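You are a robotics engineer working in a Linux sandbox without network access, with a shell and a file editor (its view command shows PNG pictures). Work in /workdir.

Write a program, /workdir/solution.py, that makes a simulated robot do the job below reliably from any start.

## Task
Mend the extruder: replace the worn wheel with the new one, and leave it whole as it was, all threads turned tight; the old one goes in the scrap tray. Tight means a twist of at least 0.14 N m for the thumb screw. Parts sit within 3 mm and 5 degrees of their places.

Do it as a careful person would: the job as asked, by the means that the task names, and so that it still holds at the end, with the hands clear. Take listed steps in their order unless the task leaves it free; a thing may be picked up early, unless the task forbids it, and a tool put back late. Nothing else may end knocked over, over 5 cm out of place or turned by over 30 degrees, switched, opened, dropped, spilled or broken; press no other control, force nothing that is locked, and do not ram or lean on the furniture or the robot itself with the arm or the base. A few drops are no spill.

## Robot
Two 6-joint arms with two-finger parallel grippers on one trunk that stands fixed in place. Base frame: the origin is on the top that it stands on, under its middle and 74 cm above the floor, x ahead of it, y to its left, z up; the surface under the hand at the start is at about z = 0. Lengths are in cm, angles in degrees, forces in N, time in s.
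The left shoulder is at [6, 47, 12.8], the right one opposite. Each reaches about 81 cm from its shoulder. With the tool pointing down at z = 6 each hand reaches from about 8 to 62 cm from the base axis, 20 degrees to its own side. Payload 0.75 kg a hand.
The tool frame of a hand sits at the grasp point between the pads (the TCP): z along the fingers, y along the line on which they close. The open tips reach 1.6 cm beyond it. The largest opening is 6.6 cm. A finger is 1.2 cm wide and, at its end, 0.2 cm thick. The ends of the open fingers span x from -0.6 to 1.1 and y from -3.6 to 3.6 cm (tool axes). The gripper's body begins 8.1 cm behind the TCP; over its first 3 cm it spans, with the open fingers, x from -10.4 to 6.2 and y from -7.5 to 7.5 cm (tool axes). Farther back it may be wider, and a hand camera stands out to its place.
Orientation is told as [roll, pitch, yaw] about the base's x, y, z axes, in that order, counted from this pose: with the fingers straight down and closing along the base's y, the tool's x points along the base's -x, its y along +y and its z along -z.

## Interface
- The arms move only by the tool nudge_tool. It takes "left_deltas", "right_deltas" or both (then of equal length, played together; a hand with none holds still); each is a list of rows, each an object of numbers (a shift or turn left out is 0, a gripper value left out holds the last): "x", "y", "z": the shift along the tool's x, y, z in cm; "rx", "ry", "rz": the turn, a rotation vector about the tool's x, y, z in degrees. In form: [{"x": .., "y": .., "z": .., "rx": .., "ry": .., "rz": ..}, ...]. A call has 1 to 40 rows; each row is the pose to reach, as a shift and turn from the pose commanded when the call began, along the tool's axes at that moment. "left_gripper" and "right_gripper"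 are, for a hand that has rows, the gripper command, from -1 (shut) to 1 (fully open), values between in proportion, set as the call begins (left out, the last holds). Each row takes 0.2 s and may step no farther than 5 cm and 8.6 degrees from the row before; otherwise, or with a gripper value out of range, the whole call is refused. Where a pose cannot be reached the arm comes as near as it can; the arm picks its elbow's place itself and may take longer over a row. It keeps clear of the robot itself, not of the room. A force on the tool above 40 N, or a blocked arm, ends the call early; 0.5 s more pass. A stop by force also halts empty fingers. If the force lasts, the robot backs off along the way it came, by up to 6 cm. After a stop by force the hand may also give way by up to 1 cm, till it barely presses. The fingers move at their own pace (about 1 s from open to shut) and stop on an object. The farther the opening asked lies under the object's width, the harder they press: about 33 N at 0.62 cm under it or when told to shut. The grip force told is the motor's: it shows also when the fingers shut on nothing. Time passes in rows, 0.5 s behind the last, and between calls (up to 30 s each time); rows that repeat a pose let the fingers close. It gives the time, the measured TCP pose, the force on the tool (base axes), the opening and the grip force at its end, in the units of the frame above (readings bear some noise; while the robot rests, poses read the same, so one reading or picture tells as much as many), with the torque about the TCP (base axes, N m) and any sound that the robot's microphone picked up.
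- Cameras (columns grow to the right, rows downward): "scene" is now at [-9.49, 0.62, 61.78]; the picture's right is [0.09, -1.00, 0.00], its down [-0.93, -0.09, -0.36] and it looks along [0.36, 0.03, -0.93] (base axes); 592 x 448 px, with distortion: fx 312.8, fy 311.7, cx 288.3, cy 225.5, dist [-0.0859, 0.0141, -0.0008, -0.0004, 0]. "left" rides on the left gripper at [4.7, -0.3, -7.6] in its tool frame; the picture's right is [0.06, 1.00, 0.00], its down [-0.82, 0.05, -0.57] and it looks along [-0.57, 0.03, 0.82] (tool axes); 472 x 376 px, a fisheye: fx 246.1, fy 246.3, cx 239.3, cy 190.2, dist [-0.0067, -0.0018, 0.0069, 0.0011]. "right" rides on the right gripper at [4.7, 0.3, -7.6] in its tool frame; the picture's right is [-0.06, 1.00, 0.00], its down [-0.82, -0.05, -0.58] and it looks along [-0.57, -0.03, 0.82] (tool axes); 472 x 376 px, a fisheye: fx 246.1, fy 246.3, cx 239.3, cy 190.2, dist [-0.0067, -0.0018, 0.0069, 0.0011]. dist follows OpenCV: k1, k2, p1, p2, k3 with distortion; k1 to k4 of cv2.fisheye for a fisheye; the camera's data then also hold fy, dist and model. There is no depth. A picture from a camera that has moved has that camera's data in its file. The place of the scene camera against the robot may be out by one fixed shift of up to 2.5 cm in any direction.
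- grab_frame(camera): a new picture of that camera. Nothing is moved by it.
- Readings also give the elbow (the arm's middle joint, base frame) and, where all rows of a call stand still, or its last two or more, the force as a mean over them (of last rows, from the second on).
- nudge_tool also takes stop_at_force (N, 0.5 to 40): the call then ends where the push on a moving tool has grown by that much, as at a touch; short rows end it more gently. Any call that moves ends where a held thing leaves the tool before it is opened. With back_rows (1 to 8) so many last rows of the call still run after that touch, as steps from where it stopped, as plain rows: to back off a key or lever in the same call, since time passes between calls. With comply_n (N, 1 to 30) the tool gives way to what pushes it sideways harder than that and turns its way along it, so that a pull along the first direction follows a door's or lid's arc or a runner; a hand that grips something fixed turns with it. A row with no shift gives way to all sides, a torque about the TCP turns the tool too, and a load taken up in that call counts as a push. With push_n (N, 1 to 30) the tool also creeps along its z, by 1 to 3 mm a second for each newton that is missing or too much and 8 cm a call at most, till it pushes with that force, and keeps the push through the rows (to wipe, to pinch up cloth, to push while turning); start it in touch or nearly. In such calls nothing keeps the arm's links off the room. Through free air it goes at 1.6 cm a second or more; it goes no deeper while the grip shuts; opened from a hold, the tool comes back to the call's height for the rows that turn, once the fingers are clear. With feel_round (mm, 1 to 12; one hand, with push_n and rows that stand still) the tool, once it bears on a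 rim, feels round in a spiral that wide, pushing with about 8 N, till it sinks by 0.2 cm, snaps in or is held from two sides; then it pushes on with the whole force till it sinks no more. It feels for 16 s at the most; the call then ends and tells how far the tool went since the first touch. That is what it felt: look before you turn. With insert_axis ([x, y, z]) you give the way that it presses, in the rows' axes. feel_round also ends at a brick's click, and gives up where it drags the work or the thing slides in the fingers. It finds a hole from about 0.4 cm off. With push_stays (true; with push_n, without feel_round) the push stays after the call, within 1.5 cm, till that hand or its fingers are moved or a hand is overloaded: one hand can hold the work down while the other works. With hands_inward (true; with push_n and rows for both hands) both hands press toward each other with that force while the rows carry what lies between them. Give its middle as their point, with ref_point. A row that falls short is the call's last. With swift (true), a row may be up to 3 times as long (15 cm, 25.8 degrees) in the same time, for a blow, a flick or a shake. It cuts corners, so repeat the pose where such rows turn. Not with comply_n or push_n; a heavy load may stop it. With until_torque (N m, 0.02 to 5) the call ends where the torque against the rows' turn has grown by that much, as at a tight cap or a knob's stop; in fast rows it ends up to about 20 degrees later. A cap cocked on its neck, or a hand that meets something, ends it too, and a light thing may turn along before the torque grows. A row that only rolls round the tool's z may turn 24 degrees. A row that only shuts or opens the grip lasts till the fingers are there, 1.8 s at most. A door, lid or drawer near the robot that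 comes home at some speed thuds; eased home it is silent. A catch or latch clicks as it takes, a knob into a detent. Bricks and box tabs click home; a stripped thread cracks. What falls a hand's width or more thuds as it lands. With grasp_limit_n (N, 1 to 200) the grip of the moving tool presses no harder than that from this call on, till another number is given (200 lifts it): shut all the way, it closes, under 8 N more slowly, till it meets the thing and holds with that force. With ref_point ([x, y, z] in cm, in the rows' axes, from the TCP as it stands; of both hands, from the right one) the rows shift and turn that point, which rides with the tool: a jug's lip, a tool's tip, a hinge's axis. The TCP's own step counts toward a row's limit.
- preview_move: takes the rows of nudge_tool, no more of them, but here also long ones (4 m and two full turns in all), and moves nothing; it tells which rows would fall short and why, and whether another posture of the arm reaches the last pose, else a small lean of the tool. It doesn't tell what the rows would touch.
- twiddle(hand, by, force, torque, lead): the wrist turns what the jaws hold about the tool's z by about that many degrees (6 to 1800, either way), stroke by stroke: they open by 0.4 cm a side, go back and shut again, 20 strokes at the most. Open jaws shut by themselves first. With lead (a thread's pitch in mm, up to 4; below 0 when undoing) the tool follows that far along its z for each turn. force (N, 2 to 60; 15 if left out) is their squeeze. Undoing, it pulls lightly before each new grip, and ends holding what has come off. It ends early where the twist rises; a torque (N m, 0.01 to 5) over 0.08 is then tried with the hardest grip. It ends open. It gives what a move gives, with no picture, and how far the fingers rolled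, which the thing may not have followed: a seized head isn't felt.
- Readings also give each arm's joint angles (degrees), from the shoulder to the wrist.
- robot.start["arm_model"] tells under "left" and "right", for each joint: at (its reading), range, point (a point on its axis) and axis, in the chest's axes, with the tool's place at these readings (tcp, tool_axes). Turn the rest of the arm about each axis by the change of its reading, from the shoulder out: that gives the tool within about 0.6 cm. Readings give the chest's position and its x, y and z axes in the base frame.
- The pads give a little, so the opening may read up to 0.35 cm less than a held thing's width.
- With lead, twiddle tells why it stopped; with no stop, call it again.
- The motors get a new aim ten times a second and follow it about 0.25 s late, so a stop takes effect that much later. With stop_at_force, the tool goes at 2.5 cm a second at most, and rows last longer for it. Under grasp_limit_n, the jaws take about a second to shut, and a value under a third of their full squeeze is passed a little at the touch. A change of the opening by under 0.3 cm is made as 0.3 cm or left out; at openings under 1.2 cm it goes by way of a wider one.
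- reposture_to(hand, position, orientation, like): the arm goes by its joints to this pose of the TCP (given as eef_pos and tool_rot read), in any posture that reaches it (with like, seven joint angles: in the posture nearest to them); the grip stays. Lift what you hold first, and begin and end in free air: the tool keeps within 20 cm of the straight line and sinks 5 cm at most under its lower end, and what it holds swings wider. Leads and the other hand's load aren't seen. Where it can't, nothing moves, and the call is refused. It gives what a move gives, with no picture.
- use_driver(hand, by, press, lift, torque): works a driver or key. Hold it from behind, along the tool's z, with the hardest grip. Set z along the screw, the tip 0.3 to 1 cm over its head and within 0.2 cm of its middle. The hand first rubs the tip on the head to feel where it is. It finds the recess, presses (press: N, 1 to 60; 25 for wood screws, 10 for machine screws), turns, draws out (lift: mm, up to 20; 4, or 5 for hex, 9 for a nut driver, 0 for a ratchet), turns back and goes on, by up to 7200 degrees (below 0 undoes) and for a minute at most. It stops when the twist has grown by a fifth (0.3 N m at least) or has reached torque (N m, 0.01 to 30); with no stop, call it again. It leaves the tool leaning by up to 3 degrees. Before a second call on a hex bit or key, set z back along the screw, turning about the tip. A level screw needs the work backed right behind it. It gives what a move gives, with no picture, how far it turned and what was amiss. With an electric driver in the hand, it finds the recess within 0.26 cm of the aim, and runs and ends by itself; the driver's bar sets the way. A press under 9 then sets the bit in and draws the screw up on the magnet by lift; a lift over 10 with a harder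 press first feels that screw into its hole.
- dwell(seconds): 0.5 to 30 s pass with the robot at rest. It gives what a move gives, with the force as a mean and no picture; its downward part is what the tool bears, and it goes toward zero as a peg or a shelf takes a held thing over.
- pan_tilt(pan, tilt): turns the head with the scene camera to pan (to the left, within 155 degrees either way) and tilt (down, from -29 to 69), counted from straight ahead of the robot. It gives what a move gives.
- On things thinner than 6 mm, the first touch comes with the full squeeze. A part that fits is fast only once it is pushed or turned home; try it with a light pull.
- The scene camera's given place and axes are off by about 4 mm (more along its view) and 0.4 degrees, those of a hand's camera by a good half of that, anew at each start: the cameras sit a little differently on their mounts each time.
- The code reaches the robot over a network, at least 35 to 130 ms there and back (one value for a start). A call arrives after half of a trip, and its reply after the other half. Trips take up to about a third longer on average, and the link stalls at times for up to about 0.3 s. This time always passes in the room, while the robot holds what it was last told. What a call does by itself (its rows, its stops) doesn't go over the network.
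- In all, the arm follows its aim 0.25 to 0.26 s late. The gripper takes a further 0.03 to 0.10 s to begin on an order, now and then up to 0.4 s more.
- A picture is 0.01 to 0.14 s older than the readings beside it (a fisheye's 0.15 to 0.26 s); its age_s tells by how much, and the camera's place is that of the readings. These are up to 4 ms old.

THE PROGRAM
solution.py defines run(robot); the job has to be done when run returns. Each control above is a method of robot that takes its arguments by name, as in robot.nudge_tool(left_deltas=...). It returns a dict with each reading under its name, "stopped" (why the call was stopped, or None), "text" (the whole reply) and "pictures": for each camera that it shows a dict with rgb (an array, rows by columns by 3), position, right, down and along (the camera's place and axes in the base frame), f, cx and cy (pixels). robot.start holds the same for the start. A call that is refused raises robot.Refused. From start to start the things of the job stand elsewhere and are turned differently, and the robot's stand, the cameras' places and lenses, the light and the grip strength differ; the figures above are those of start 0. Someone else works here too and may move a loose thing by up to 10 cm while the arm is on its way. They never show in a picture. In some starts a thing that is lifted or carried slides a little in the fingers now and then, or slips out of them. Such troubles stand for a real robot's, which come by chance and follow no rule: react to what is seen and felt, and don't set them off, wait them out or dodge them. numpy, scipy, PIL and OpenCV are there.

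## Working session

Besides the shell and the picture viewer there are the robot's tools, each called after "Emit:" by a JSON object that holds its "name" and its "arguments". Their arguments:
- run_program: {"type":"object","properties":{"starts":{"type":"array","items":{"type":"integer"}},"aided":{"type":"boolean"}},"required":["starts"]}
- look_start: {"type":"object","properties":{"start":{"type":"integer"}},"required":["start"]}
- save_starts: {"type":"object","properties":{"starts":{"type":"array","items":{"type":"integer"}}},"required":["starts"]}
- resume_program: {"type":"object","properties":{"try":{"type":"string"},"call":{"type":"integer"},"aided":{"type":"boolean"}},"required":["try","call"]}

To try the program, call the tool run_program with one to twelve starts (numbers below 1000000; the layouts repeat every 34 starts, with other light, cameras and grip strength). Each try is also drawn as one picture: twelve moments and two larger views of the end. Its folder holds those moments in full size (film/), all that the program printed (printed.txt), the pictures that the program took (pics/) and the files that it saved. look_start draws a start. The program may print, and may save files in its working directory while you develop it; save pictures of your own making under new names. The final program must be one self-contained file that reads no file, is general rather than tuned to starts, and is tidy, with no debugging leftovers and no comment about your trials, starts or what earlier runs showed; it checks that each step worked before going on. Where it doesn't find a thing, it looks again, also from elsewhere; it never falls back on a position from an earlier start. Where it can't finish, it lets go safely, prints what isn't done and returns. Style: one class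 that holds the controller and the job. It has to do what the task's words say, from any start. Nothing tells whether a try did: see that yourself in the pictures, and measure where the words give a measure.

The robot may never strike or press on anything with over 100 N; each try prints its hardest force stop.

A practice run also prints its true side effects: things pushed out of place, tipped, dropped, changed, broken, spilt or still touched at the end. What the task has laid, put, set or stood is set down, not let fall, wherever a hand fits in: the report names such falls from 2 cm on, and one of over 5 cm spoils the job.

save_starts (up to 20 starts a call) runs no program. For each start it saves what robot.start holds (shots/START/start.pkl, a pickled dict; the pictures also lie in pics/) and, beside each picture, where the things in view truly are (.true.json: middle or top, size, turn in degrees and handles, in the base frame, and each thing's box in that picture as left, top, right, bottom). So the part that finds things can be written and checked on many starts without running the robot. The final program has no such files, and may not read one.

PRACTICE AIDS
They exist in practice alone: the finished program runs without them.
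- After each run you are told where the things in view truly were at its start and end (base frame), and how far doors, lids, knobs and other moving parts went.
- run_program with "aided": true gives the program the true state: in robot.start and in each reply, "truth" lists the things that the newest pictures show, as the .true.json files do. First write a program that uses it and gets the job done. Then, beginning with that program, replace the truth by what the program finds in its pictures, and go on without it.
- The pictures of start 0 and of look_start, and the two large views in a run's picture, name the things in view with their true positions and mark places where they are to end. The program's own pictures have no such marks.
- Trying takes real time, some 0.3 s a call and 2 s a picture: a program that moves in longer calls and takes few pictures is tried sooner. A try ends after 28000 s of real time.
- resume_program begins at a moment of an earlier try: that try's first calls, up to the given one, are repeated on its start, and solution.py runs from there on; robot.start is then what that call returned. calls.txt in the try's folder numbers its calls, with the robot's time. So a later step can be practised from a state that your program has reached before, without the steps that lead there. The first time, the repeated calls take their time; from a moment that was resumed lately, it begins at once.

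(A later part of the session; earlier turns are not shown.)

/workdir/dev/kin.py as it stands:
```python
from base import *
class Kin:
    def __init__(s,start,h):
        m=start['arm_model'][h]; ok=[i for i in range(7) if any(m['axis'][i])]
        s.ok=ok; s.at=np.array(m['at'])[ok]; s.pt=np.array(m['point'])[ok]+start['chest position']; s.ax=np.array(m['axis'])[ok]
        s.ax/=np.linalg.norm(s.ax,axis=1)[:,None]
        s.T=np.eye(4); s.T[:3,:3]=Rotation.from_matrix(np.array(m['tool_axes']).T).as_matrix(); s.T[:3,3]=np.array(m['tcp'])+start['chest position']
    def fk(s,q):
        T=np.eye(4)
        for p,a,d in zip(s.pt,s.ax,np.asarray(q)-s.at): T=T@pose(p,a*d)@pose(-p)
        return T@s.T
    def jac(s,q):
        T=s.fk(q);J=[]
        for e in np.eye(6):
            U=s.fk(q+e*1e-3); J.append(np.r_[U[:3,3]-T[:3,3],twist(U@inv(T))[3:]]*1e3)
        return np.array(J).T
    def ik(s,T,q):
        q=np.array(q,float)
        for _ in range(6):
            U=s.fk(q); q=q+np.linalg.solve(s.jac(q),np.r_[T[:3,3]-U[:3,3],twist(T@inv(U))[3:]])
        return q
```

View /tmp/m.png

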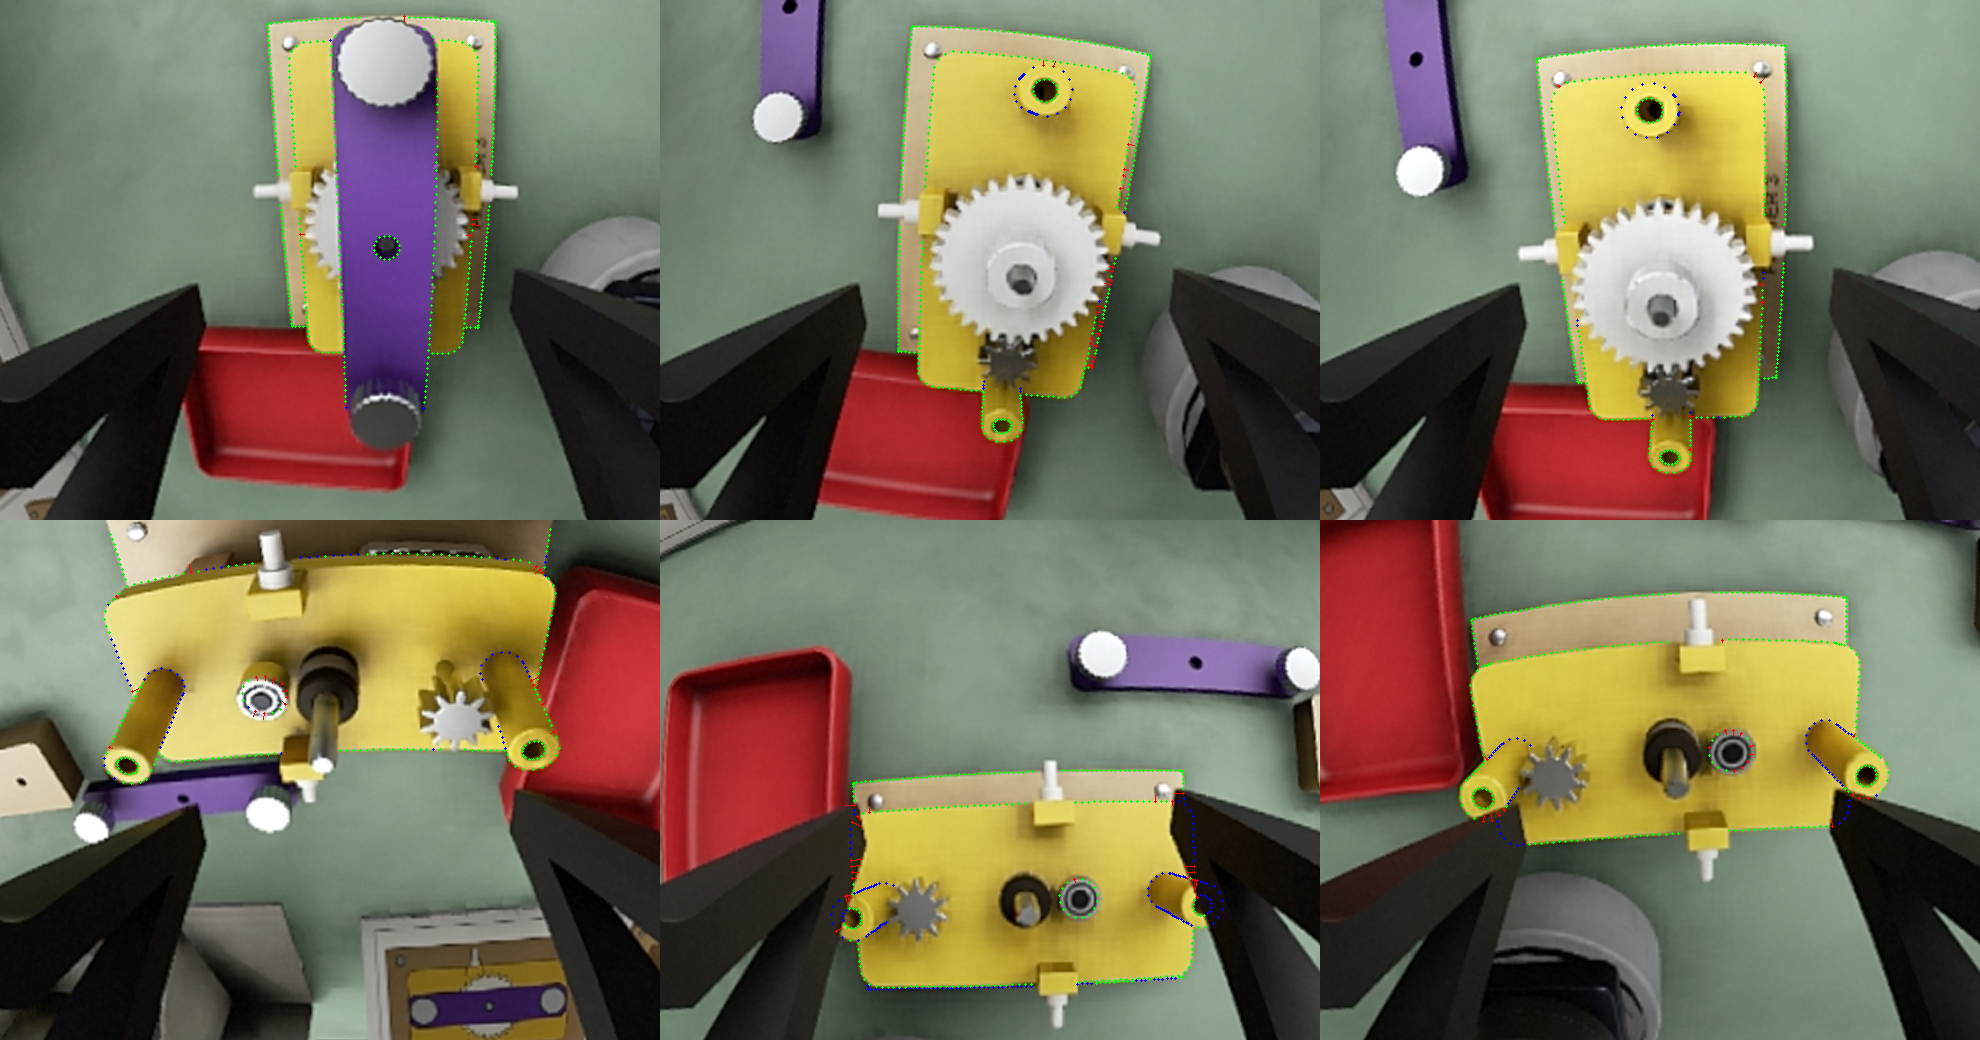

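```bash
cd /workdir; ls; ls dev runs; wc -l dev/*.py solution.py; cat dev/vis.py
```

```text
dev
pics
runs
shots
solution.py
start0
dev:
__pycache__
ba.py
base.py
ctl.py
draw.py
io_.py
kin.py
mont.py
plot.py
t1.py
t2.py
t3.py
t4.py
t5.py
vis.py

runs:
003_start1
004_start1
005_start1
006_start1
007_start1
008_start1
009_start1
010_start1
   37 dev/ba.py
   38 dev/base.py
   50 dev/ctl.py
   11 dev/draw.py
    6 dev/io_.py
   21 dev/kin.py
   18 dev/mont.py
   13 dev/plot.py
   40 dev/t1.py
   12 dev/t2.py
   15 dev/t3.py
   11 dev/t4.py
   22 dev/t5.py
  255 dev/vis.py
   26 solution.py
  575 total
import cv2
import numpy as np
from scipy.spatial.transform import Rotation


def pose(position=(0, 0, 0), turn=(0, 0, 0)):
    """A 4 x 4 pose from a position and a rotation vector in degrees."""
    out = np.eye(4)
    out[:3, :3] = Rotation.from_rotvec(turn, degrees=True).as_matrix()
    out[:3, 3] = position
    return out


def inv(frame):
    out = np.eye(4)
    out[:3, :3] = frame[:3, :3].T
    out[:3, 3] = -frame[:3, :3].T @ frame[:3, 3]
    return out


def carry(frame, points):
    return np.asarray(points, float) @ frame[:3, :3].T + frame[:3, 3]


def twist(frame):
    """Position and rotation vector (degrees) of a pose, as six numbers."""
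    return np.r_[frame[:3, 3], Rotation.from_matrix(frame[:3, :3]).as_rotvec(degrees=True)]


def ramp(value, low, high):
    return np.clip((value - low) / (high - low), 0, 1)


def prism(x, y, half_x, half_y, radius, foot, top, stuff=None):
    return (x, y, half_x, half_y, radius, foot, top, stuff)


def rod(x, y, radius, foot, top, stuff=None):
    return prism(x, y, radius, radius, radius, foot, top, stuff)


def outline(solid, step=0.2):
    x, y, hx, hy, radius = solid[:5]
    points, normals = [], []
    for k, (sx, sy) in enumerate(((1, 1), (-1, 1), (-1, -1), (1, -1))):
        n = max(4, int(radius * np.pi / 2 / step))
        a = (k + (np.arange(n) + 0.5) / n) * np.pi / 2
        arc = np.c_[np.cos(a), np.sin(a)]
        centre = np.array([sx * (hx - radius), sy * (hy - radius)])
        points.append(centre + radius * arc)
        normals.append(arc)
        out = np.array([(0, 1), (-1, 0), (0, -1), (1, 0)][k], float)
        length = 2 * ((hx if k % 2 == 0 else hy) - radius)
        n = int(length / step)
        if n:
            along = (np.arange(n)[:, None] + 0.5) / n * length * np.array([-out[1], out[0]])
            points.append(centre + radius * out + along)
            normals.append(np.tile(out, (n, 1)))
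    return np.vstack(points) + (x, y), np.vstack(normals)


def contour(solid, eye):
    """Points on the silhouette of a solid seen from eye, with tangents and outward directions."""
    foot, top = solid[5:7]
    xy, normal = outline(solid)
    facing = ((eye[:2] - xy) * normal).sum(1) > 0
    up = np.array([0, 0, 1.0])
    normal = np.c_[normal, np.zeros(len(xy))]
    tangent = np.cross(up, normal)
    points = np.c_[xy, np.where(facing, foot, top)]
    outward = np.where(facing[:, None], normal - up, normal + up)
    parts = [(points, tangent, outward)]
    n = int((top - foot) / 0.2)
    if n >= 3 and solid[4] > 0.1:
        fine, fine_normal = outline(solid, 0.03)
        side = ((eye[:2] - fine) * fine_normal).sum(1) > 0
        z = foot + (np.arange(n) + 0.5) / n * (top - foot)
        for i in np.flatnonzero(side != np.roll(side, 1)):
            parts.append((np.c_[np.tile(fine[i], (n, 1)), z], np.tile(up, (n, 1)),
                          np.tile(np.r_[fine_normal[i], 0], (n, 1))))
    return [np.vstack(p) for p in zip(*parts)]


def hidden(points, eye, solids, margin=0.05):
    """Which points have one of the solids between them and the eye."""
    out = np.zeros(len(points), bool)
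    ray = eye - points
    rise = np.where(np.abs(ray[:, 2]) < 1e-6, 1e-6, ray[:, 2])
    share = np.linspace(0, 1, 9)
    for x, y, hx, hy, radius, foot, top, _ in solids:
        if top == foot:
            continue
        a, b = (foot - points[:, 2]) / rise, (top - points[:, 2]) / rise
        near, far = np.maximum(np.minimum(a, b), 0.006), np.minimum(np.maximum(a, b), 1)
        t = near[:, None] + (far - near)[:, None] * share
        dx = np.abs(points[:, :1] + ray[:, :1] * t - x) - (hx - radius)
        dy = np.abs(points[:, 1:2] + ray[:, 1:2] * t - y) - (hy - radius)
        gap = np.hypot(np.maximum(dx, 0), np.maximum(dy, 0)) - radius
        out |= (far > near) & (gap.min(1) < margin)
    return out


class View:
    TABLE = np.array([0.84, 1.0, 0.81])

    def __init__(self, picture):
        self.p = picture
        self.read = np.eye(4)
        axes = np.c_[picture["right"], picture["down"], picture["along"]]
        self.read[:3, :3] = Rotation.from_matrix(axes).as_matrix()
        self.read[:3, 3] = picture["position"]
        rgb = np.asarray(picture["rgb"], np.float32)
        r, g, b = cv2.split(cv2.blur(rgb, (5, 5)))
        green = (g > 1.04 * r) & (g > 1.04 * b) & (g > 60) & (g < 1.6 * r) & (g < 1.6 * b)
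        if green.sum() > 500:
            level = np.array([np.median(c[green]) for c in (r, g, b)])
            rgb = rgb * (140 * self.TABLE / level).astype(np.float32)
        self.rgb = rgb
        self.maps = {}

    def stuff(self, name):
        if name not in self.maps:
            r, g, b = cv2.split(cv2.GaussianBlur(self.rgb, (0, 0), 0.6) + 6)
            u, v, top = np.log(r / g), np.log(b / g), np.maximum(np.maximum(r, g), b)
            self.maps[name] = {
                "yellow": lambda: ramp(-v, 0.45, 0.7) * ramp(-u, -0.45, -0.32) * ramp(u, -0.1, 0.0) * ramp(top, 35, 50),
                "wood": lambda: ramp(u, -0.03, 0.08) * ramp(-u, -0.55, -0.42) * ramp(v, -0.8, -0.55) * ramp(-v, 0.05, 0.15) * ramp(top, 35, 50),
                "purple": lambda: ramp(v, 0.12, 0.35) * ramp(u, -0.02, 0.1) * ramp(v - u, -0.05, 0.05) * ramp(top, 28, 42),
                "red": lambda: ramp(u, 0.45, 0.8) * ramp(u - v, 0.3, 0.5) * ramp(v, -0.6, -0.4) * ramp(top, 35, 55),
                "green": lambda: ramp(-u, 0.05, 0.11) * ramp(-v, 0.06, 0.13) * ramp(top, 35, 55),
                "hole": lambda: -np.log(r + g + b) / 0.7,
                "grey": lambda: ramp(v, -0.45, -0.25),
                "white": lambda: ramp(-np.hypot(u, v), -0.22, -0.1) * ramp(top, 80, 130),
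                "black": lambda: ramp(-top, -62, -45) * ramp(-np.hypot(u, v), -0.45, -0.3) * ramp(u, -0.2, -0.12),
            }[name]().astype(np.float32)
        return self.maps[name]

    def project(self, points):
        p, k = self.p, self.p["dist"]
        points = np.atleast_2d(points)
        if p["model"] == "fisheye":
            r = np.hypot(points[:, 0], points[:, 1]) + 1e-9
            a = np.arctan2(r, points[:, 2])
            scale = a * (1 + k[0] * a**2 + k[1] * a**4 + k[2] * a**6 + k[3] * a**8) / r
            x, y = points[:, 0] * scale, points[:, 1] * scale
        else:
            x, y = points[:, 0] / points[:, 2], points[:, 1] / points[:, 2]
            s = np.minimum(x * x + y * y, 2.5)
            scale = 1 + k[0] * s + k[1] * s * s + k[4] * s**3
            x, y = (x * scale + 2 * k[2] * x * y + k[3] * (s + 2 * x * x),
                    y * scale + k[2] * (s + 2 * y * y) + 2 * k[3] * x * y)
        return np.c_[p["f"] * x + p["cx"], p["fy"] * y + p["cy"]]

    def rays(self, pixels):
        p = self.p
        matrix = np.array([[p["f"], 0, p["cx"]], [0, p["fy"], p["cy"]], [0, 0, 1]])
        undo = cv2.fisheye.undistortPoints if p["model"] == "fisheye" else cv2.undistortPoints
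        xy = undo(np.asarray(pixels, float).reshape(-1, 1, 2), matrix, np.asarray(p["dist"], float))
        return np.c_[xy.reshape(-1, 2), np.ones(len(xy))]

    @staticmethod
    def sample(image, pixels):
        pixels = np.asarray(pixels, np.float32)
        return cv2.remap(image, pixels[..., 0], pixels[..., 1], cv2.INTER_LINEAR)

    def edges(self, model, frame, others=()):
        """The model's visible silhouette points: place, pixel, image normal and stuff."""
        eye = inv(frame)[:3, 3]
        rows = []
        for i, solid in enumerate(model):
            if solid[7] is None:
                continue
            points, tangent, outward = contour(solid, eye)
            keep = ~hidden(points, eye, model[:i] + model[i + 1:])
            for other, other_frame in others:
                change = inv(other_frame) @ frame
                keep &= ~hidden(carry(change, points), carry(change, eye), other, 0.12)
            rows.append((points[keep], tangent[keep], outward[keep], np.full(keep.sum(), i)))
        points, tangent, outward, index = (np.concatenate(c) for c in zip(*rows))
        pixel = self.project(carry(frame, points))
        along = self.project(carry(frame, points + 0.01 * tangent)) - pixel
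        normal = np.c_[along[:, 1], -along[:, 0]] / (np.linalg.norm(along, axis=1)[:, None] + 1e-9)
        normal *= np.sign(((self.project(carry(frame, points + 0.01 * outward)) - pixel) * normal).sum(1))[:, None]
        h, w = self.rgb.shape[:2]
        keep = (pixel > 4).all(1) & (pixel < (w - 5, h - 5)).all(1) & (carry(frame, points)[:, 2] > 1)
        return points[keep], pixel[keep], normal[keep], np.array([model[i][7] for i in index[keep]]), index[keep]

    def measure(self, pixel, normal, stuffs, reach):
        """Offsets along the normals to where each stuff ends, and how clear these edges are."""
        steps = np.arange(-reach - 3.5, reach + 3.6, 0.5)
        line = pixel[:, None] + normal[:, None] * steps[:, None]
        inside = np.zeros(line.shape[:2], np.float32)
        for name in set(stuffs):
            inside[stuffs == name] = self.sample(self.stuff(name), line[stuffs == name])
        kernel = np.r_[np.ones(5), np.zeros(3), -np.ones(5)].astype(np.float32)[None] / 5
        drop = cv2.filter2D(inside, -1, kernel)
        colour = self.sample(self.rgb, line)
        slope = np.linalg.norm(np.gradient(colour, axis=1), axis=2)
        score = drop * (1 + 0.3 * np.minimum(slope / 15, 1)) * (1 - 0.3 * (steps / (reach + 1)) ** 2)
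        score[:, np.abs(steps) > reach] = -1
        best = score.argmax(1)
        clear = drop[np.arange(len(best)), best]
        offset = steps[best]
        fine = np.arange(-3, 3.1, 0.5)
        for _ in range(2):
            colour = self.sample(self.rgb, pixel[:, None] + normal[:, None] * (offset[:, None] + fine)[..., None])
            inner, outer = colour[:, :3].mean(1), colour[:, -3:].mean(1)
            step = inner - outer
            rise = np.maximum(-np.einsum("nkc,nc->nk", np.diff(colour, axis=1), step), 0) ** 2
            offset = offset + (rise * (fine[1:] - 0.25)).sum(1) / (rise.sum(1) + 1e-9)
        beyond = pixel[:, None] + normal[:, None] * (offset[:, None] + (3, 5))[..., None]
        covered = self.sample(self.stuff("black"), beyond).min(1) > 0.5
        good = (clear > 0.45) & (np.linalg.norm(step, axis=1) > 14) & ~covered
        return offset, good, covered

    def shift(self, pixel, normal, stuffs, reach):
        """The image shift that lays the edges best on their stuffs."""
        grid = np.mgrid[-reach:reach + 1:2, -reach:reach + 1:2].reshape(2, -1).T
        total = np.zeros(len(grid))
        for name in set(stuffs):
            image = cv2.GaussianBlur(self.stuff(name), (0, 0), 1.5)
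            p, n = pixel[stuffs == name], normal[stuffs == name]
            total += (self.sample(image, grid[:, None] + p - 3 * n) - self.sample(image, grid[:, None] + p + 3 * n)).sum(1)
        return grid[total.argmax()]

    def fit(self, model, frame, pivot, sigma, reaches=(8, 5, 3, 2, 2), search=0, others=()):
        """Refine a model's pose in the camera's frame; it moves about pivot, with the prior spread sigma."""
        sigma = np.maximum(np.asarray(sigma, float), 1e-5)
        local = inv(pivot) @ frame
        place = lambda x: pivot @ pose(x[:3], x[3:]) @ local
        x = np.zeros(6)
        share, info, good = 0.0, np.diag(sigma**-2), []
        for turn, reach in enumerate(((0,) if search else ()) + tuple(reaches)):
            points, pixel, normal, stuffs, _ = self.edges(model, place(x), others)
            if len(points) < 8:
                return None
            if reach == 0:
                offset = normal @ self.shift(pixel, normal, stuffs, search)
                good, covered, reach = np.ones(len(points), bool), np.zeros(len(points), bool), 40
            else:
                offset, good, covered = self.measure(pixel, normal, stuffs, reach)
            jac = np.stack([((self.project(carry(place(x + 1e-3 * e), points)) - pixel) * normal).sum(1) * 1e3
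                            for e in np.eye(6)], 1)
            step = np.zeros(6)
            for scale in (1.0, 0.6, 0.35, 0.25):
                miss = offset - jac @ step
                weight = good / (1 + (miss / max(scale * reach, 0.5)) ** 2) ** 2 / max(1.0, reach / 2) ** 2
                info = jac.T @ (jac * weight[:, None]) + np.diag(sigma**-2)
                step = np.linalg.solve(info, jac.T @ (weight * offset) - x / sigma**2)
            x = x + step
            close = good & (np.abs(offset - jac @ step) < 1.0)
            share = close.sum() / max(1, (~covered).sum())
        self.dbg = (pixel, normal, offset, good, close)
        return dict(frame=place(x), x=x, share=share, count=int(close.sum()), spread=np.sqrt(np.diag(np.linalg.inv(info))),
                    rms=np.sqrt(np.mean((offset - jac @ step)[close] ** 2)) if close.any() else 9)
```

```bash
cd /workdir; cat dev/base.py dev/ctl.py dev/t5.py; cat solution.py
```

```text
import numpy as np, pickle, os
from vis import *
R0=np.diag([-1.,1,-1])
def rmat(rpy): return Rotation.from_euler('xyz',rpy,degrees=True).as_matrix()@R0
def P(p,rpy=(0,0,0)):
    T=np.eye(4);T[:3,:3]=rmat(rpy);T[:3,3]=p;return T
def rpy(T): return Rotation.from_matrix(T[:3,:3]@R0).as_euler('xyz',degrees=True)
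np.set_printoptions(precision=2,suppress=True,linewidth=160)
class A:
    def __init__(s,robot,h='right'):
        s.r=robot; s.last=robot.start; s.h=h; s.log=[]
        s.cmd=s.read()
    def read(s): return P(s.last[s.h+'_eef_pos'],s.last[s.h+'_tool_rot'])
    def call(s,name,**k):
        o=getattr(s.r,name)(**k)
        if 't' in o: s.last=o
        s.log.append(dict(name=name,args=k,cmd=s.cmd.copy(),out={a:b for a,b in o.items() if a not in('pictures',)}))
        return o
    def rows(s,T,step=3.,rs=7.):
        d=twist(inv(s.cmd)@T)
        n=int(max(1,np.ceil(np.linalg.norm(d[:3])/step),np.ceil(np.linalg.norm(d[3:])/rs)))
        return [dict(zip(('x','y','z','rx','ry','rz'),map(float,d*(i+1)/n))) for i in range(n)]
    def go(s,T,hold=2,step=3.,rs=7.,**k):
        rows=s.rows(T,step,rs); rows+=[rows[-1]]*hold
        s.cmd=T.copy()
        return s.call('nudge_tool',**{s.h+'_deltas':rows},**k)
    def repo(s,T):
        s.cmd=T.copy()
        return s.call('reposture_to',hand=s.h,position=list(map(float,T[:3,3])),orientation=list(map(float,rpy(T))))
    def pic(s,c=None):
        c=c or s.h
        o=s.call('grab_frame',camera=c); p=o['pictures'][c]
        s.log[-1]['pic']={a:b for a,b in p.items()}
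        return View(p)
    def show(s,tag=''):
        o=s.last;h=s.h
        print(tag,'t',o['t'],o[h+'_eef_pos'],o[h+'_tool_rot'],'F',o.get(h+'_mean force',o[h+'_contact_force']),'T',o[h+'_torque'],'w',o[h+'_gripper_width'],o[h+'_grasp_force'],o['stopped'])
    def save(s): pickle.dump(s.log,open('log.pkl','wb'))
from kin import *
E=pose((12,-6,0))
BODY=[prism(0,0,4.5,7,0.05,0,0.75,'wood'),prism(0,0,3.05,5.7,.6,4.6,5.4,'yellow'),rod(0,4.6,.6,5.4,8.7),rod(0,-4.6,.6,5.4,8.7),prism(0,-.9,4,.6,0,5.4,6.8)]
BRIDGE=[prism(0,0,1.2,5.6,.8,8.7,9.5,'purple')]
GEAR=[rod(0,0,2.4,7,7.6)]
SCREWS=[rod(0,4.6,1,9.5,10.9),rod(0,-4.6,1,9.5,10.9)]
BLOCK=[prism(0,0,2.2,4.6,.4,0,1.8,'wood')]
class C(A):
    def __init__(s,robot,h='right'):
        A.__init__(s,robot,h); s.dp=np.zeros(3); s.dR=np.eye(3); s.model=BODY+BRIDGE+GEAR+SCREWS; s.at=E
    def true(s):
        T=s.read(); T[:3,3]+=s.dp; T[:3,:3]=s.dR@T[:3,:3]; return T
    def toread(s,T):
        T=T.copy(); T[:3,3]-=s.dp; T[:3,:3]=s.dR.T@T[:3,:3]; return T
    def locate(s,search=16,model=None,at=None):
        model=model or s.model; at=s.at if at is None else at
        v=s.pic(); tool=s.read(); m=inv(tool)@v.read
        r=v.fit(model,inv(s.true()@m)@at,pose((0,0,9)),(1,1,1,3,3,3),reaches=(8,5,3,2,2),search=search)
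        T=at@inv(r['frame'])@inv(m)
        s.log[-1]['cam']=at@inv(r['frame'])
        if r['share']>.4:
            s.dp=T[:3,3]-tool[:3,3]; s.dR=T[:3,:3]@tool[:3,:3].T
        print('  loc',len(s.log),T[:3,3],rpy(T),'err',s.dp,twist(T@inv(tool))[3:],r['share'].round(2),r['count'])
        return v
    def move(s,T,**k):
        U=s.toread(T); U[2,3]+=.4
        return s.go(U,**k)
    def servo(s,T,n=5,tol=.06,**k):
        for i in range(n):
            N=s.true(); e=T[:3,3]-N[:3,3]; r=twist(T@inv(N))[3:]
            if np.abs(e[:2]).max()<tol and abs(e[2])<2*tol and np.abs(r).max()<.8: break
            U=s.cmd.copy(); U[:3,3]+=e; U[:3,:3]=pose(turn=r)[:3,:3]@U[:3,:3]
            s.go(U,hold=1,**k)
        print('  servo',i,T[:3,3]-s.true()[:3,3],twist(T@inv(s.true()))[3:])
    def rel(s,d,**k):
        U=s.cmd.copy(); U[:3,3]+=d; return s.go(U,**k)
    def grip(s,w,**k):
        return s.go(s.cmd,hold=0,**{s.h+'_gripper':float(np.clip(w/3.3-1,-1,1))},**k)
    def truth(s,name):
        print('  TRUTH',[(t['centre'],t['yaw'],t['tilt']) for t in s.last.get('truth',[]) if t['name']==name])
    def state(s):
        pickle.dump({k:v for k,v in s.__dict__.items() if k not in('r','log','last')},open('state%d.pkl'%len(s.log),'wb')); print('STATE',len(s.log))
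    def resume(s,f): s.__dict__.update(pickle.load(open(f,'rb')))
    def roll(s,by,step=20.,dz=0.,**k):
        n=int(np.ceil(abs(by)/step)); rows=[dict(rz=by*(i+1)/n,z=dz*(i+1)/n) for i in range(n)]
        s.cmd=s.cmd@pose((0,0,dz),(0,0,by))
        return s.call('nudge_tool',**{s.h+'_deltas':rows},**k)
def brief(o): print('  TXT',[l for l in o['text'].split('\n') if not l.startswith(('left','chest','head','right_'))])
def fromlog(a,run,n):
    a.cmd=pickle.load(open('/workdir/runs/%s/log.pkl'%run,'rb'))[n-1]['cmd']
from ba import *
g=dict(bx=4.5,by=7,bt=.75,b0=0.0,px=3.03,py=5.7,pr=.6,pf=4.8,pt=5.4,pcx=0,pcy=0,por=.6,ph=.25,iy=-1.55,ir=.62,it=6.3,brx=1.2,bry=5.6,brr=.7,brh=.3,brf=8.7,pz=8.7)
def make(g,kind):
    M=[prism(0,0,g['bx'],g['by'],0.05,g['b0'],g['bt'],'wood'),prism(g['pcx'],g['pcy'],g['px'],g['py'],g['pr'],g['pf'],g['pt'],'yellow'),
       prism(2.75,-.8,.3,.55,0,5.4,6.6),prism(-2.75,-.8,.3,.55,0,5.4,6.6),prism(3.6,-.8,.7,.33,0,5.8,6.4),prism(-3.6,-.8,.7,.33,0,5.8,6.4),rod(0,3,.9,7,7.7),rod(0,0,.27,5.4,9.2),rod(0,0,.7,5.4,7),prism(0,3,2.2,2.2,.3,.75,4.8),prism(0,-3.5,2,.8,0,.75,4.8)]
    for y in(4.6,-4.6):
        M+=[rod(0,y,g['por'],5.4,g['pz'],'yellow')]
        if kind<2: M+=[rod(0,y,g['ph'],g['pz'],g['pz'],'hole')]
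    if kind==0: M+=[rod(0,g['iy'],g['ir'],g['it'],g['it'],'grey')]
    if kind>0: M+=[rod(0,0,2.4,7,7.6),rod(0,0,.9,7.6,8.6)]
    if kind==2: M+=[prism(0,0,g['brx'],g['bry'],g['brr'],g['brf'],9.5,'purple'),rod(0,0,g['brh'],9.5,9.5,'hole'),rod(0,4.6,1.03,9.5,10.9),rod(0,-4.6,1.03,9.5,10.9)]
    return M
E=pose((12,-6,0))
V4=[('004/'+f[-13:-10],View(load(f))) for f in sorted(glob.glob('/workdir/runs/004_start1/pics/0*_right.png'))[1:]]
data=[dict(n=n,v=v,kind=k) for vs,k in ((V4,2),(views('006_start1',0,20),2),(views('010_start1',0,6),1),(views('009_start1',15,26),1),(views('010_start1',40),0)) for n,v in vs]
for d in data:
    v=d['v']; T0=v.read.copy(); T0=pose(T0[:3,3],(0,-3.5,1))@pose(-T0[:3,3])@T0
    d['T']=v.fit(make(g,d['kind']),inv(T0)@E,pose((0,0,9)),(1,1,1,4,4,4),reaches=(10,8,5,3,2,2),search=30)['frame']
bundle(data,make,g,['bx','by','bt','px','py','pr','pf','pcx','pcy','por','ph','iy','ir','it','brr','brh','brx','bry','brf'],5)
for d in data:
    v=d['v'];T=E@inv(d['T']);print(d['n'],d['kind'],'yaw %4.0f'%(np.degrees(np.arctan2(v.read[1,0],v.read[0,0]))-90),T[:3,3]-v.read[:3,3],twist(T@inv(v.read))[3:],'%.2f %d %.2f'%(d['r']['share'],d['r']['count'],d['r']['rms']),d['r']['spread'][3:])
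mont([overlay(d['v'],2)[:520,140:800] for d in [data[i] for i in (5,14,16,-3,-9,-10)]],3)
import sys,time; sys.path.insert(0,'/workdir/dev')
from ctl import *
def run(robot):
  a=C(robot); fromlog(a,'009_start1',17); a.model=BODY+GEAR
  try:
    a.dp=np.array([.1,.1,-.3]); a.dR=pose(turn=(0,-3.5,1.2))[:3,:3]
    for p,r in (([12,-6,13],[0,0,100]),([12,-6,12.5],[0,0,180]),([12,-6,13],[0,0,90])):
        a.move(P(p,r)); a.locate()
    a.dp=np.array([.68,.3,-.3]); a.dR=pose(turn=(0,-3.5,1.2))[:3,:3]
    T=P([11.75,-6,12],[0,0,90]); a.move(T,right_gripper=0); a.servo(T); a.pic()
    T[2,3]=9.4; a.servo(T); a.pic()
    a.grip(0); a.show('shut'); a.pic()
    for k in range(4): a.rel([0,0,1]); a.show('up')
    a.model=BODY; a.pic(); a.truth('reduction gear')
    a.state()
    a.move(P([12,-28,14],[0,0,90])); a.move(P([10,-28,4],[0,0,90])); a.show('over'); a.pic()
    for k in range(5):
        a.rel([0,0,-.4]); a.show('down'); a.truth('reduction gear')
        if a.last['right_mean force'][2]>4: break
    a.grip(4); a.rel([0,0,5]); a.pic(); a.truth('reduction gear')
    a.move(P([12,-20,15],[0,0,90]),right_gripper=1)
    for p,r in (([12,-6,13],[0,0,90]),([12,-6,11.5],[0,0,180]),([14,-6,12],[0,25,180]),([12,-6,11.5],[0,0,240]),([12,-6,11.5],[0,0,135]),([12,-6,11.5],[0,0,45]),([12,-6,11.5],[0,0,0]),([12,-6,11.5],[0,0,-60]),([12,-6,12],[0,-25,0]),([12,-6,12],[0,0,45]),([12,-10,12.5],[25,0,90])):
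        a.move(P(p,r)); a.locate()
    print([t for t in a.last['truth'] if 'worn' in t['name']])
    a.state()
  finally: a.save()
```

```bash
cd /workdir; cat dev/ba.py dev/kin.py dev/draw.py dev/mont.py dev/io_.py; ls runs/010_start1 runs/010_start1/pics | head -80; cat shots/1/pics/000_scene.true.json 2>/dev/null | head -100; ls shots/1 shots/1/pics
```

```text
import sys,time; sys.path.insert(0,'/workdir/dev')
from io_ import *; from base import *; from draw import *; from mont import mont
from scipy.spatial import cKDTree
def views(run,lo=0,hi=9999):
    out=[]
    for i,l in enumerate(pickle.load(open('/workdir/runs/%s/log.pkl'%run,'rb'))):
        if 'pic' in l and lo<=i+1<=hi and l['pic']['model']=='fisheye': out.append((run[:3]+'/%d'%(i+1),View(l['pic'])))
    return out
def bundle(data,make,g,free,iters=4,prior=None):
    # data: list of dict(v, T, kind)
    for it in range(iters):
        H=np.zeros((len(free),)*2); b=np.zeros(len(free)); tot=[];n=0
        for d in data:
            v=d['v']; M=make(g,d['kind'])
            r=v.fit(M,d['T'],d.get('pivot',pose((0,0,9))),d.get('sigma',(1,1,1,4,4,4)),reaches=(3,2,2)); d['T']=T=r['frame']; d['r']=r
            pts,px,nr,st,idx=v.edges(M,T); off,good,cov=v.measure(px,nr,st,2)
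            w=good/(1+(off/.6)**2)**2
            piv=d.get('pivot',pose((0,0,9)))
            Jp=np.stack([((v.project(carry(piv@pose(1e-3*e[:3],1e-3*e[3:])@inv(piv)@T,pts))-px)*nr).sum(1)*1e3 for e in np.eye(6)],1)
            Jg=[]
            for k in free:
                col=np.zeros(len(px))
                for sg in (1,-1):
                    g2=dict(g); g2[k]+=.004*sg; M2=make(g2,d['kind'])
                    for i in set(idx):
                        if M2[i]==M[i]: continue
                        p2=v.project(carry(T,contour(M2[i],inv(T)[:3,3])[0])); m=idx==i
                        dist,j=cKDTree(p2).query(px[m]); col[m]+=sg*np.where(dist<.6,((p2[j]-px[m])*nr[m]).sum(1),0)/.008
                Jg.append(col)
            Jg=np.array(Jg).T
            A_=Jp.T@(Jp*w[:,None])+np.diag(np.maximum(np.array(d.get('sigma',(1,1,1,4,4,4)),float),1e-4)**-2); B=Jp.T@(Jg*w[:,None])
            H+=Jg.T@(Jg*w[:,None])-B.T@np.linalg.solve(A_,B); b+=Jg.T@(w*off)-B.T@np.linalg.solve(A_,Jp.T@(w*off))
            tot.append(r['rms']); n+=r['count']
        st=np.linalg.solve(H+np.eye(len(free))*20,b)
        for k,s_ in zip(free,st): g[k]+=s_
        print(it,'rms %.3f n %d'%(np.mean(tot),n),' '.join('%s=%.3f'%(k,g[k]) for k in free))
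    print('sd',dict(zip(free,np.sqrt(np.diag(np.linalg.inv(H+np.eye(len(free))))).round(3).tolist())))
from base import *
class Kin:
    def __init__(s,start,h):
        m=start['arm_model'][h]; ok=[i for i in range(7) if any(m['axis'][i])]
        s.ok=ok; s.at=np.array(m['at'])[ok]; s.pt=np.array(m['point'])[ok]+start['chest position']; s.ax=np.array(m['axis'])[ok]
        s.ax/=np.linalg.norm(s.ax,axis=1)[:,None]
        s.T=np.eye(4); s.T[:3,:3]=Rotation.from_matrix(np.array(m['tool_axes']).T).as_matrix(); s.T[:3,3]=np.array(m['tcp'])+start['chest position']
    def fk(s,q):
        T=np.eye(4)
        for p,a,d in zip(s.pt,s.ax,np.asarray(q)-s.at): T=T@pose(p,a*d)@pose(-p)
        return T@s.T
    def jac(s,q):
        T=s.fk(q);J=[]
        for e in np.eye(6):
            U=s.fk(q+e*1e-3); J.append(np.r_[U[:3,3]-T[:3,3],twist(U@inv(T))[3:]]*1e3)
        return np.array(J).T
    def ik(s,T,q):
        q=np.array(q,float)
        for _ in range(6):
            U=s.fk(q); q=q+np.linalg.solve(s.jac(q),np.r_[T[:3,3]-U[:3,3],twist(T@inv(U))[3:]])
        return q
import cv2,numpy as np
def overlay(v,s=3,dbg=None,im=None,gain=1.2):
    if im is None:
        im=cv2.resize(np.asarray(v.p['rgb'])[:,:,::-1],None,fx=s,fy=s,interpolation=cv2.INTER_CUBIC)
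        im=(255*(im/255.)**(1/gain)).astype(np.uint8)
    pixel,normal,offset,good,close=dbg or v.dbg
    for p,n,o,g,c in zip(pixel,normal,offset,good,close):
        q=lambda a:tuple(int(round(t)) for t in (a+.5)*s-.5)
        cv2.circle(im,q(p),1,(0,255,0) if c else ((0,0,255) if g else (255,0,0)),-1)
        if g and not c: cv2.line(im,q(p),q(p+n*o),(0,0,255),1)
    return im
import cv2,sys,numpy as np,glob,os
def mont(files,cols=3,scale=1.0,crop=None,out='/tmp/m.png',gain=1.0):
    ims=[]
    for f in files:
        im=cv2.imread(f) if isinstance(f,str) else f
        if crop: im=im[crop[1]:crop[3],crop[0]:crop[2]]
        im=cv2.resize(im,None,fx=scale,fy=scale,interpolation=cv2.INTER_CUBIC)
        if gain!=1: im=(255*(im/255.)**(1/gain)).astype(np.uint8)
        if isinstance(f,str): cv2.putText(im,os.path.basename(f)[:-4],(4,14),0,0.5,(255,255,0),1)
        ims.append(im)
    H=max(i.shape[0] for i in ims);W=max(i.shape[1] for i in ims)
    ims=[cv2.copyMakeBorder(i,0,H-i.shape[0],0,W-i.shape[1],0) for i in ims]
    while len(ims)%cols: ims.append(np.zeros_like(ims[0]))
    cv2.imwrite(out,np.vstack([np.hstack(ims[i:i+cols]) for i in range(0,len(ims),cols)]))
if __name__=='__main__':
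    import argparse
    p=argparse.ArgumentParser();p.add_argument('f',nargs='+');p.add_argument('-c',type=int,default=3);p.add_argument('-s',type=float,default=1);p.add_argument('-x');p.add_argument('-o',default='/tmp/m.png');p.add_argument('-g',type=float,default=1)
    a=p.parse_args();mont(a.f,a.c,a.s,[int(v) for v in a.x.split(',')] if a.x else None,a.o,a.g)
import json,cv2,numpy as np,glob,os
def load(f):
    d=json.load(open(f[:-4]+'.json'))
    for k in('position','right','down','along','dist'): d[k]=np.array(d[k],float)
    d['rgb']=cv2.imread(f)[:,:,::-1].copy(); d['file']=f
    return d
runs/010_start1:
calls.txt
film
film.png
log.pkl
pics
printed.txt
solution.py
state26.pkl
state60.pkl

runs/010_start1/pics:
166_right.json
166_right.png
168_right.json
168_right.png
170_right.json
170_right.png
173_right.json
173_right.png
180_right.json
180_right.png
187_right.json
187_right.png
189_right.json
189_right.png
194_right.json
194_right.png
197_right.json
197_right.png
206_right.json
206_right.png
209_right.json
209_right.png
212_right.json
212_right.png
214_right.json
214_right.png
216_right.json
216_right.png
218_right.json
218_right.png
221_right.json
221_right.png
223_right.json
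223_right.png
225_right.json
225_right.png
227_right.json
227_right.png
229_right.json
229_right.png
232_right.json
232_right.png
{"time_s": 0.0, "things": [{"name": "new wheel", "centre": [5.5, -21.0, 0.8], "size": [1.5, 1.4, 1.6], "yaw": 63.0, "tilt": 0, "foot_top_z": [0.0, 1.6], "box": [390, 265, 399, 273]}, {"name": "reduction gear", "centre": [12.0, -6.0, 7.8], "size": [4.8, 4.8, 1.6], "yaw": -90.0, "tilt": 0, "foot_top_z": [7.0, 8.6], "box": [319, 215, 341, 239]}, {"name": "extruder bridge", "centre": [12.0, -6.0, 9.1], "size": [11.2, 2.4, 0.8], "yaw": -90.0, "tilt": 0, "foot_top_z": [8.7, 9.5], "box": [302, 216, 359, 231]}, {"name": "thumb screw", "centre": [12.0, -1.4, 9.6], "size": [2.0, 2.0, 2.6], "yaw": -90.0, "tilt": 0, "foot_top_z": [8.3, 10.9], "box": [303, 214, 313, 225]}, {"name": "thumb screw", "centre": [12.0, -10.6, 9.6], "size": [2.0, 2.0, 2.6], "yaw": -90.0, "tilt": 0, "foot_top_z": [8.3, 10.9], "box": [350, 216, 361, 227]}, {"name": "scrap", "top": [16.5, 5.8, 0.4], "size": [11.4, 8.4], "yaw": 177.0}, {"name": "leaflet", "centre": [42.1, -32.0, 13.3], "size": [42.0, 19.3, 26.5], "yaw": 90.0, "tilt": 0, "foot_top_z": [0.0, 26.5], "box": [342, 57, 595, 174]}, {"name": "screw block", "centre": [18.0, -24.0, 0.9], "size": [9.2, 4.4, 1.8], "yaw": -90.0, "tilt": 0, "foot_top_z": [0.0, 1.8], "box": [382, 205, 426, 227]}, {"name": "leaflet", "centre": [41.5, 16.1, 13.3], "size": [42.0, 19.3, 26.5], "yaw": -84.0, "tilt": 0, "foot_top_z": [0.0, 26.5], "box": [112, 14, 333, 165]}]}shots/1:
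pics
start.pkl

shots/1/pics:
000_left.json
000_left.png
000_left.true.json
000_right.json
000_right.png
000_right.true.json
000_scene.json
000_scene.png
000_scene.true.json
```

View /workdir/start0/pics/000_scene.png

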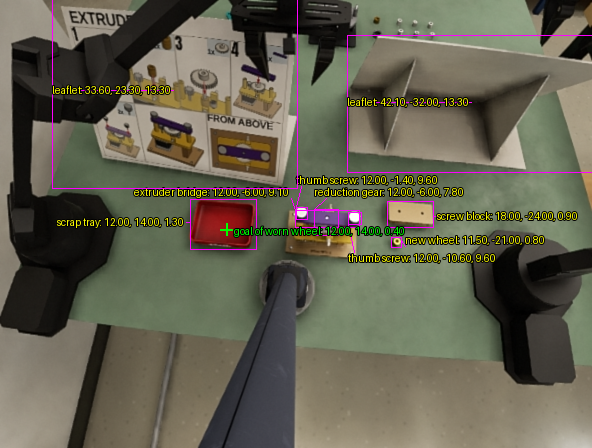

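```bash
cd /workdir; python3 dev/mont.py runs/010_start1/pics/{173,180,189,197,209,214}_right.png -c 3 -s 1.3 -g 1.2
```

```text
(no output)
```

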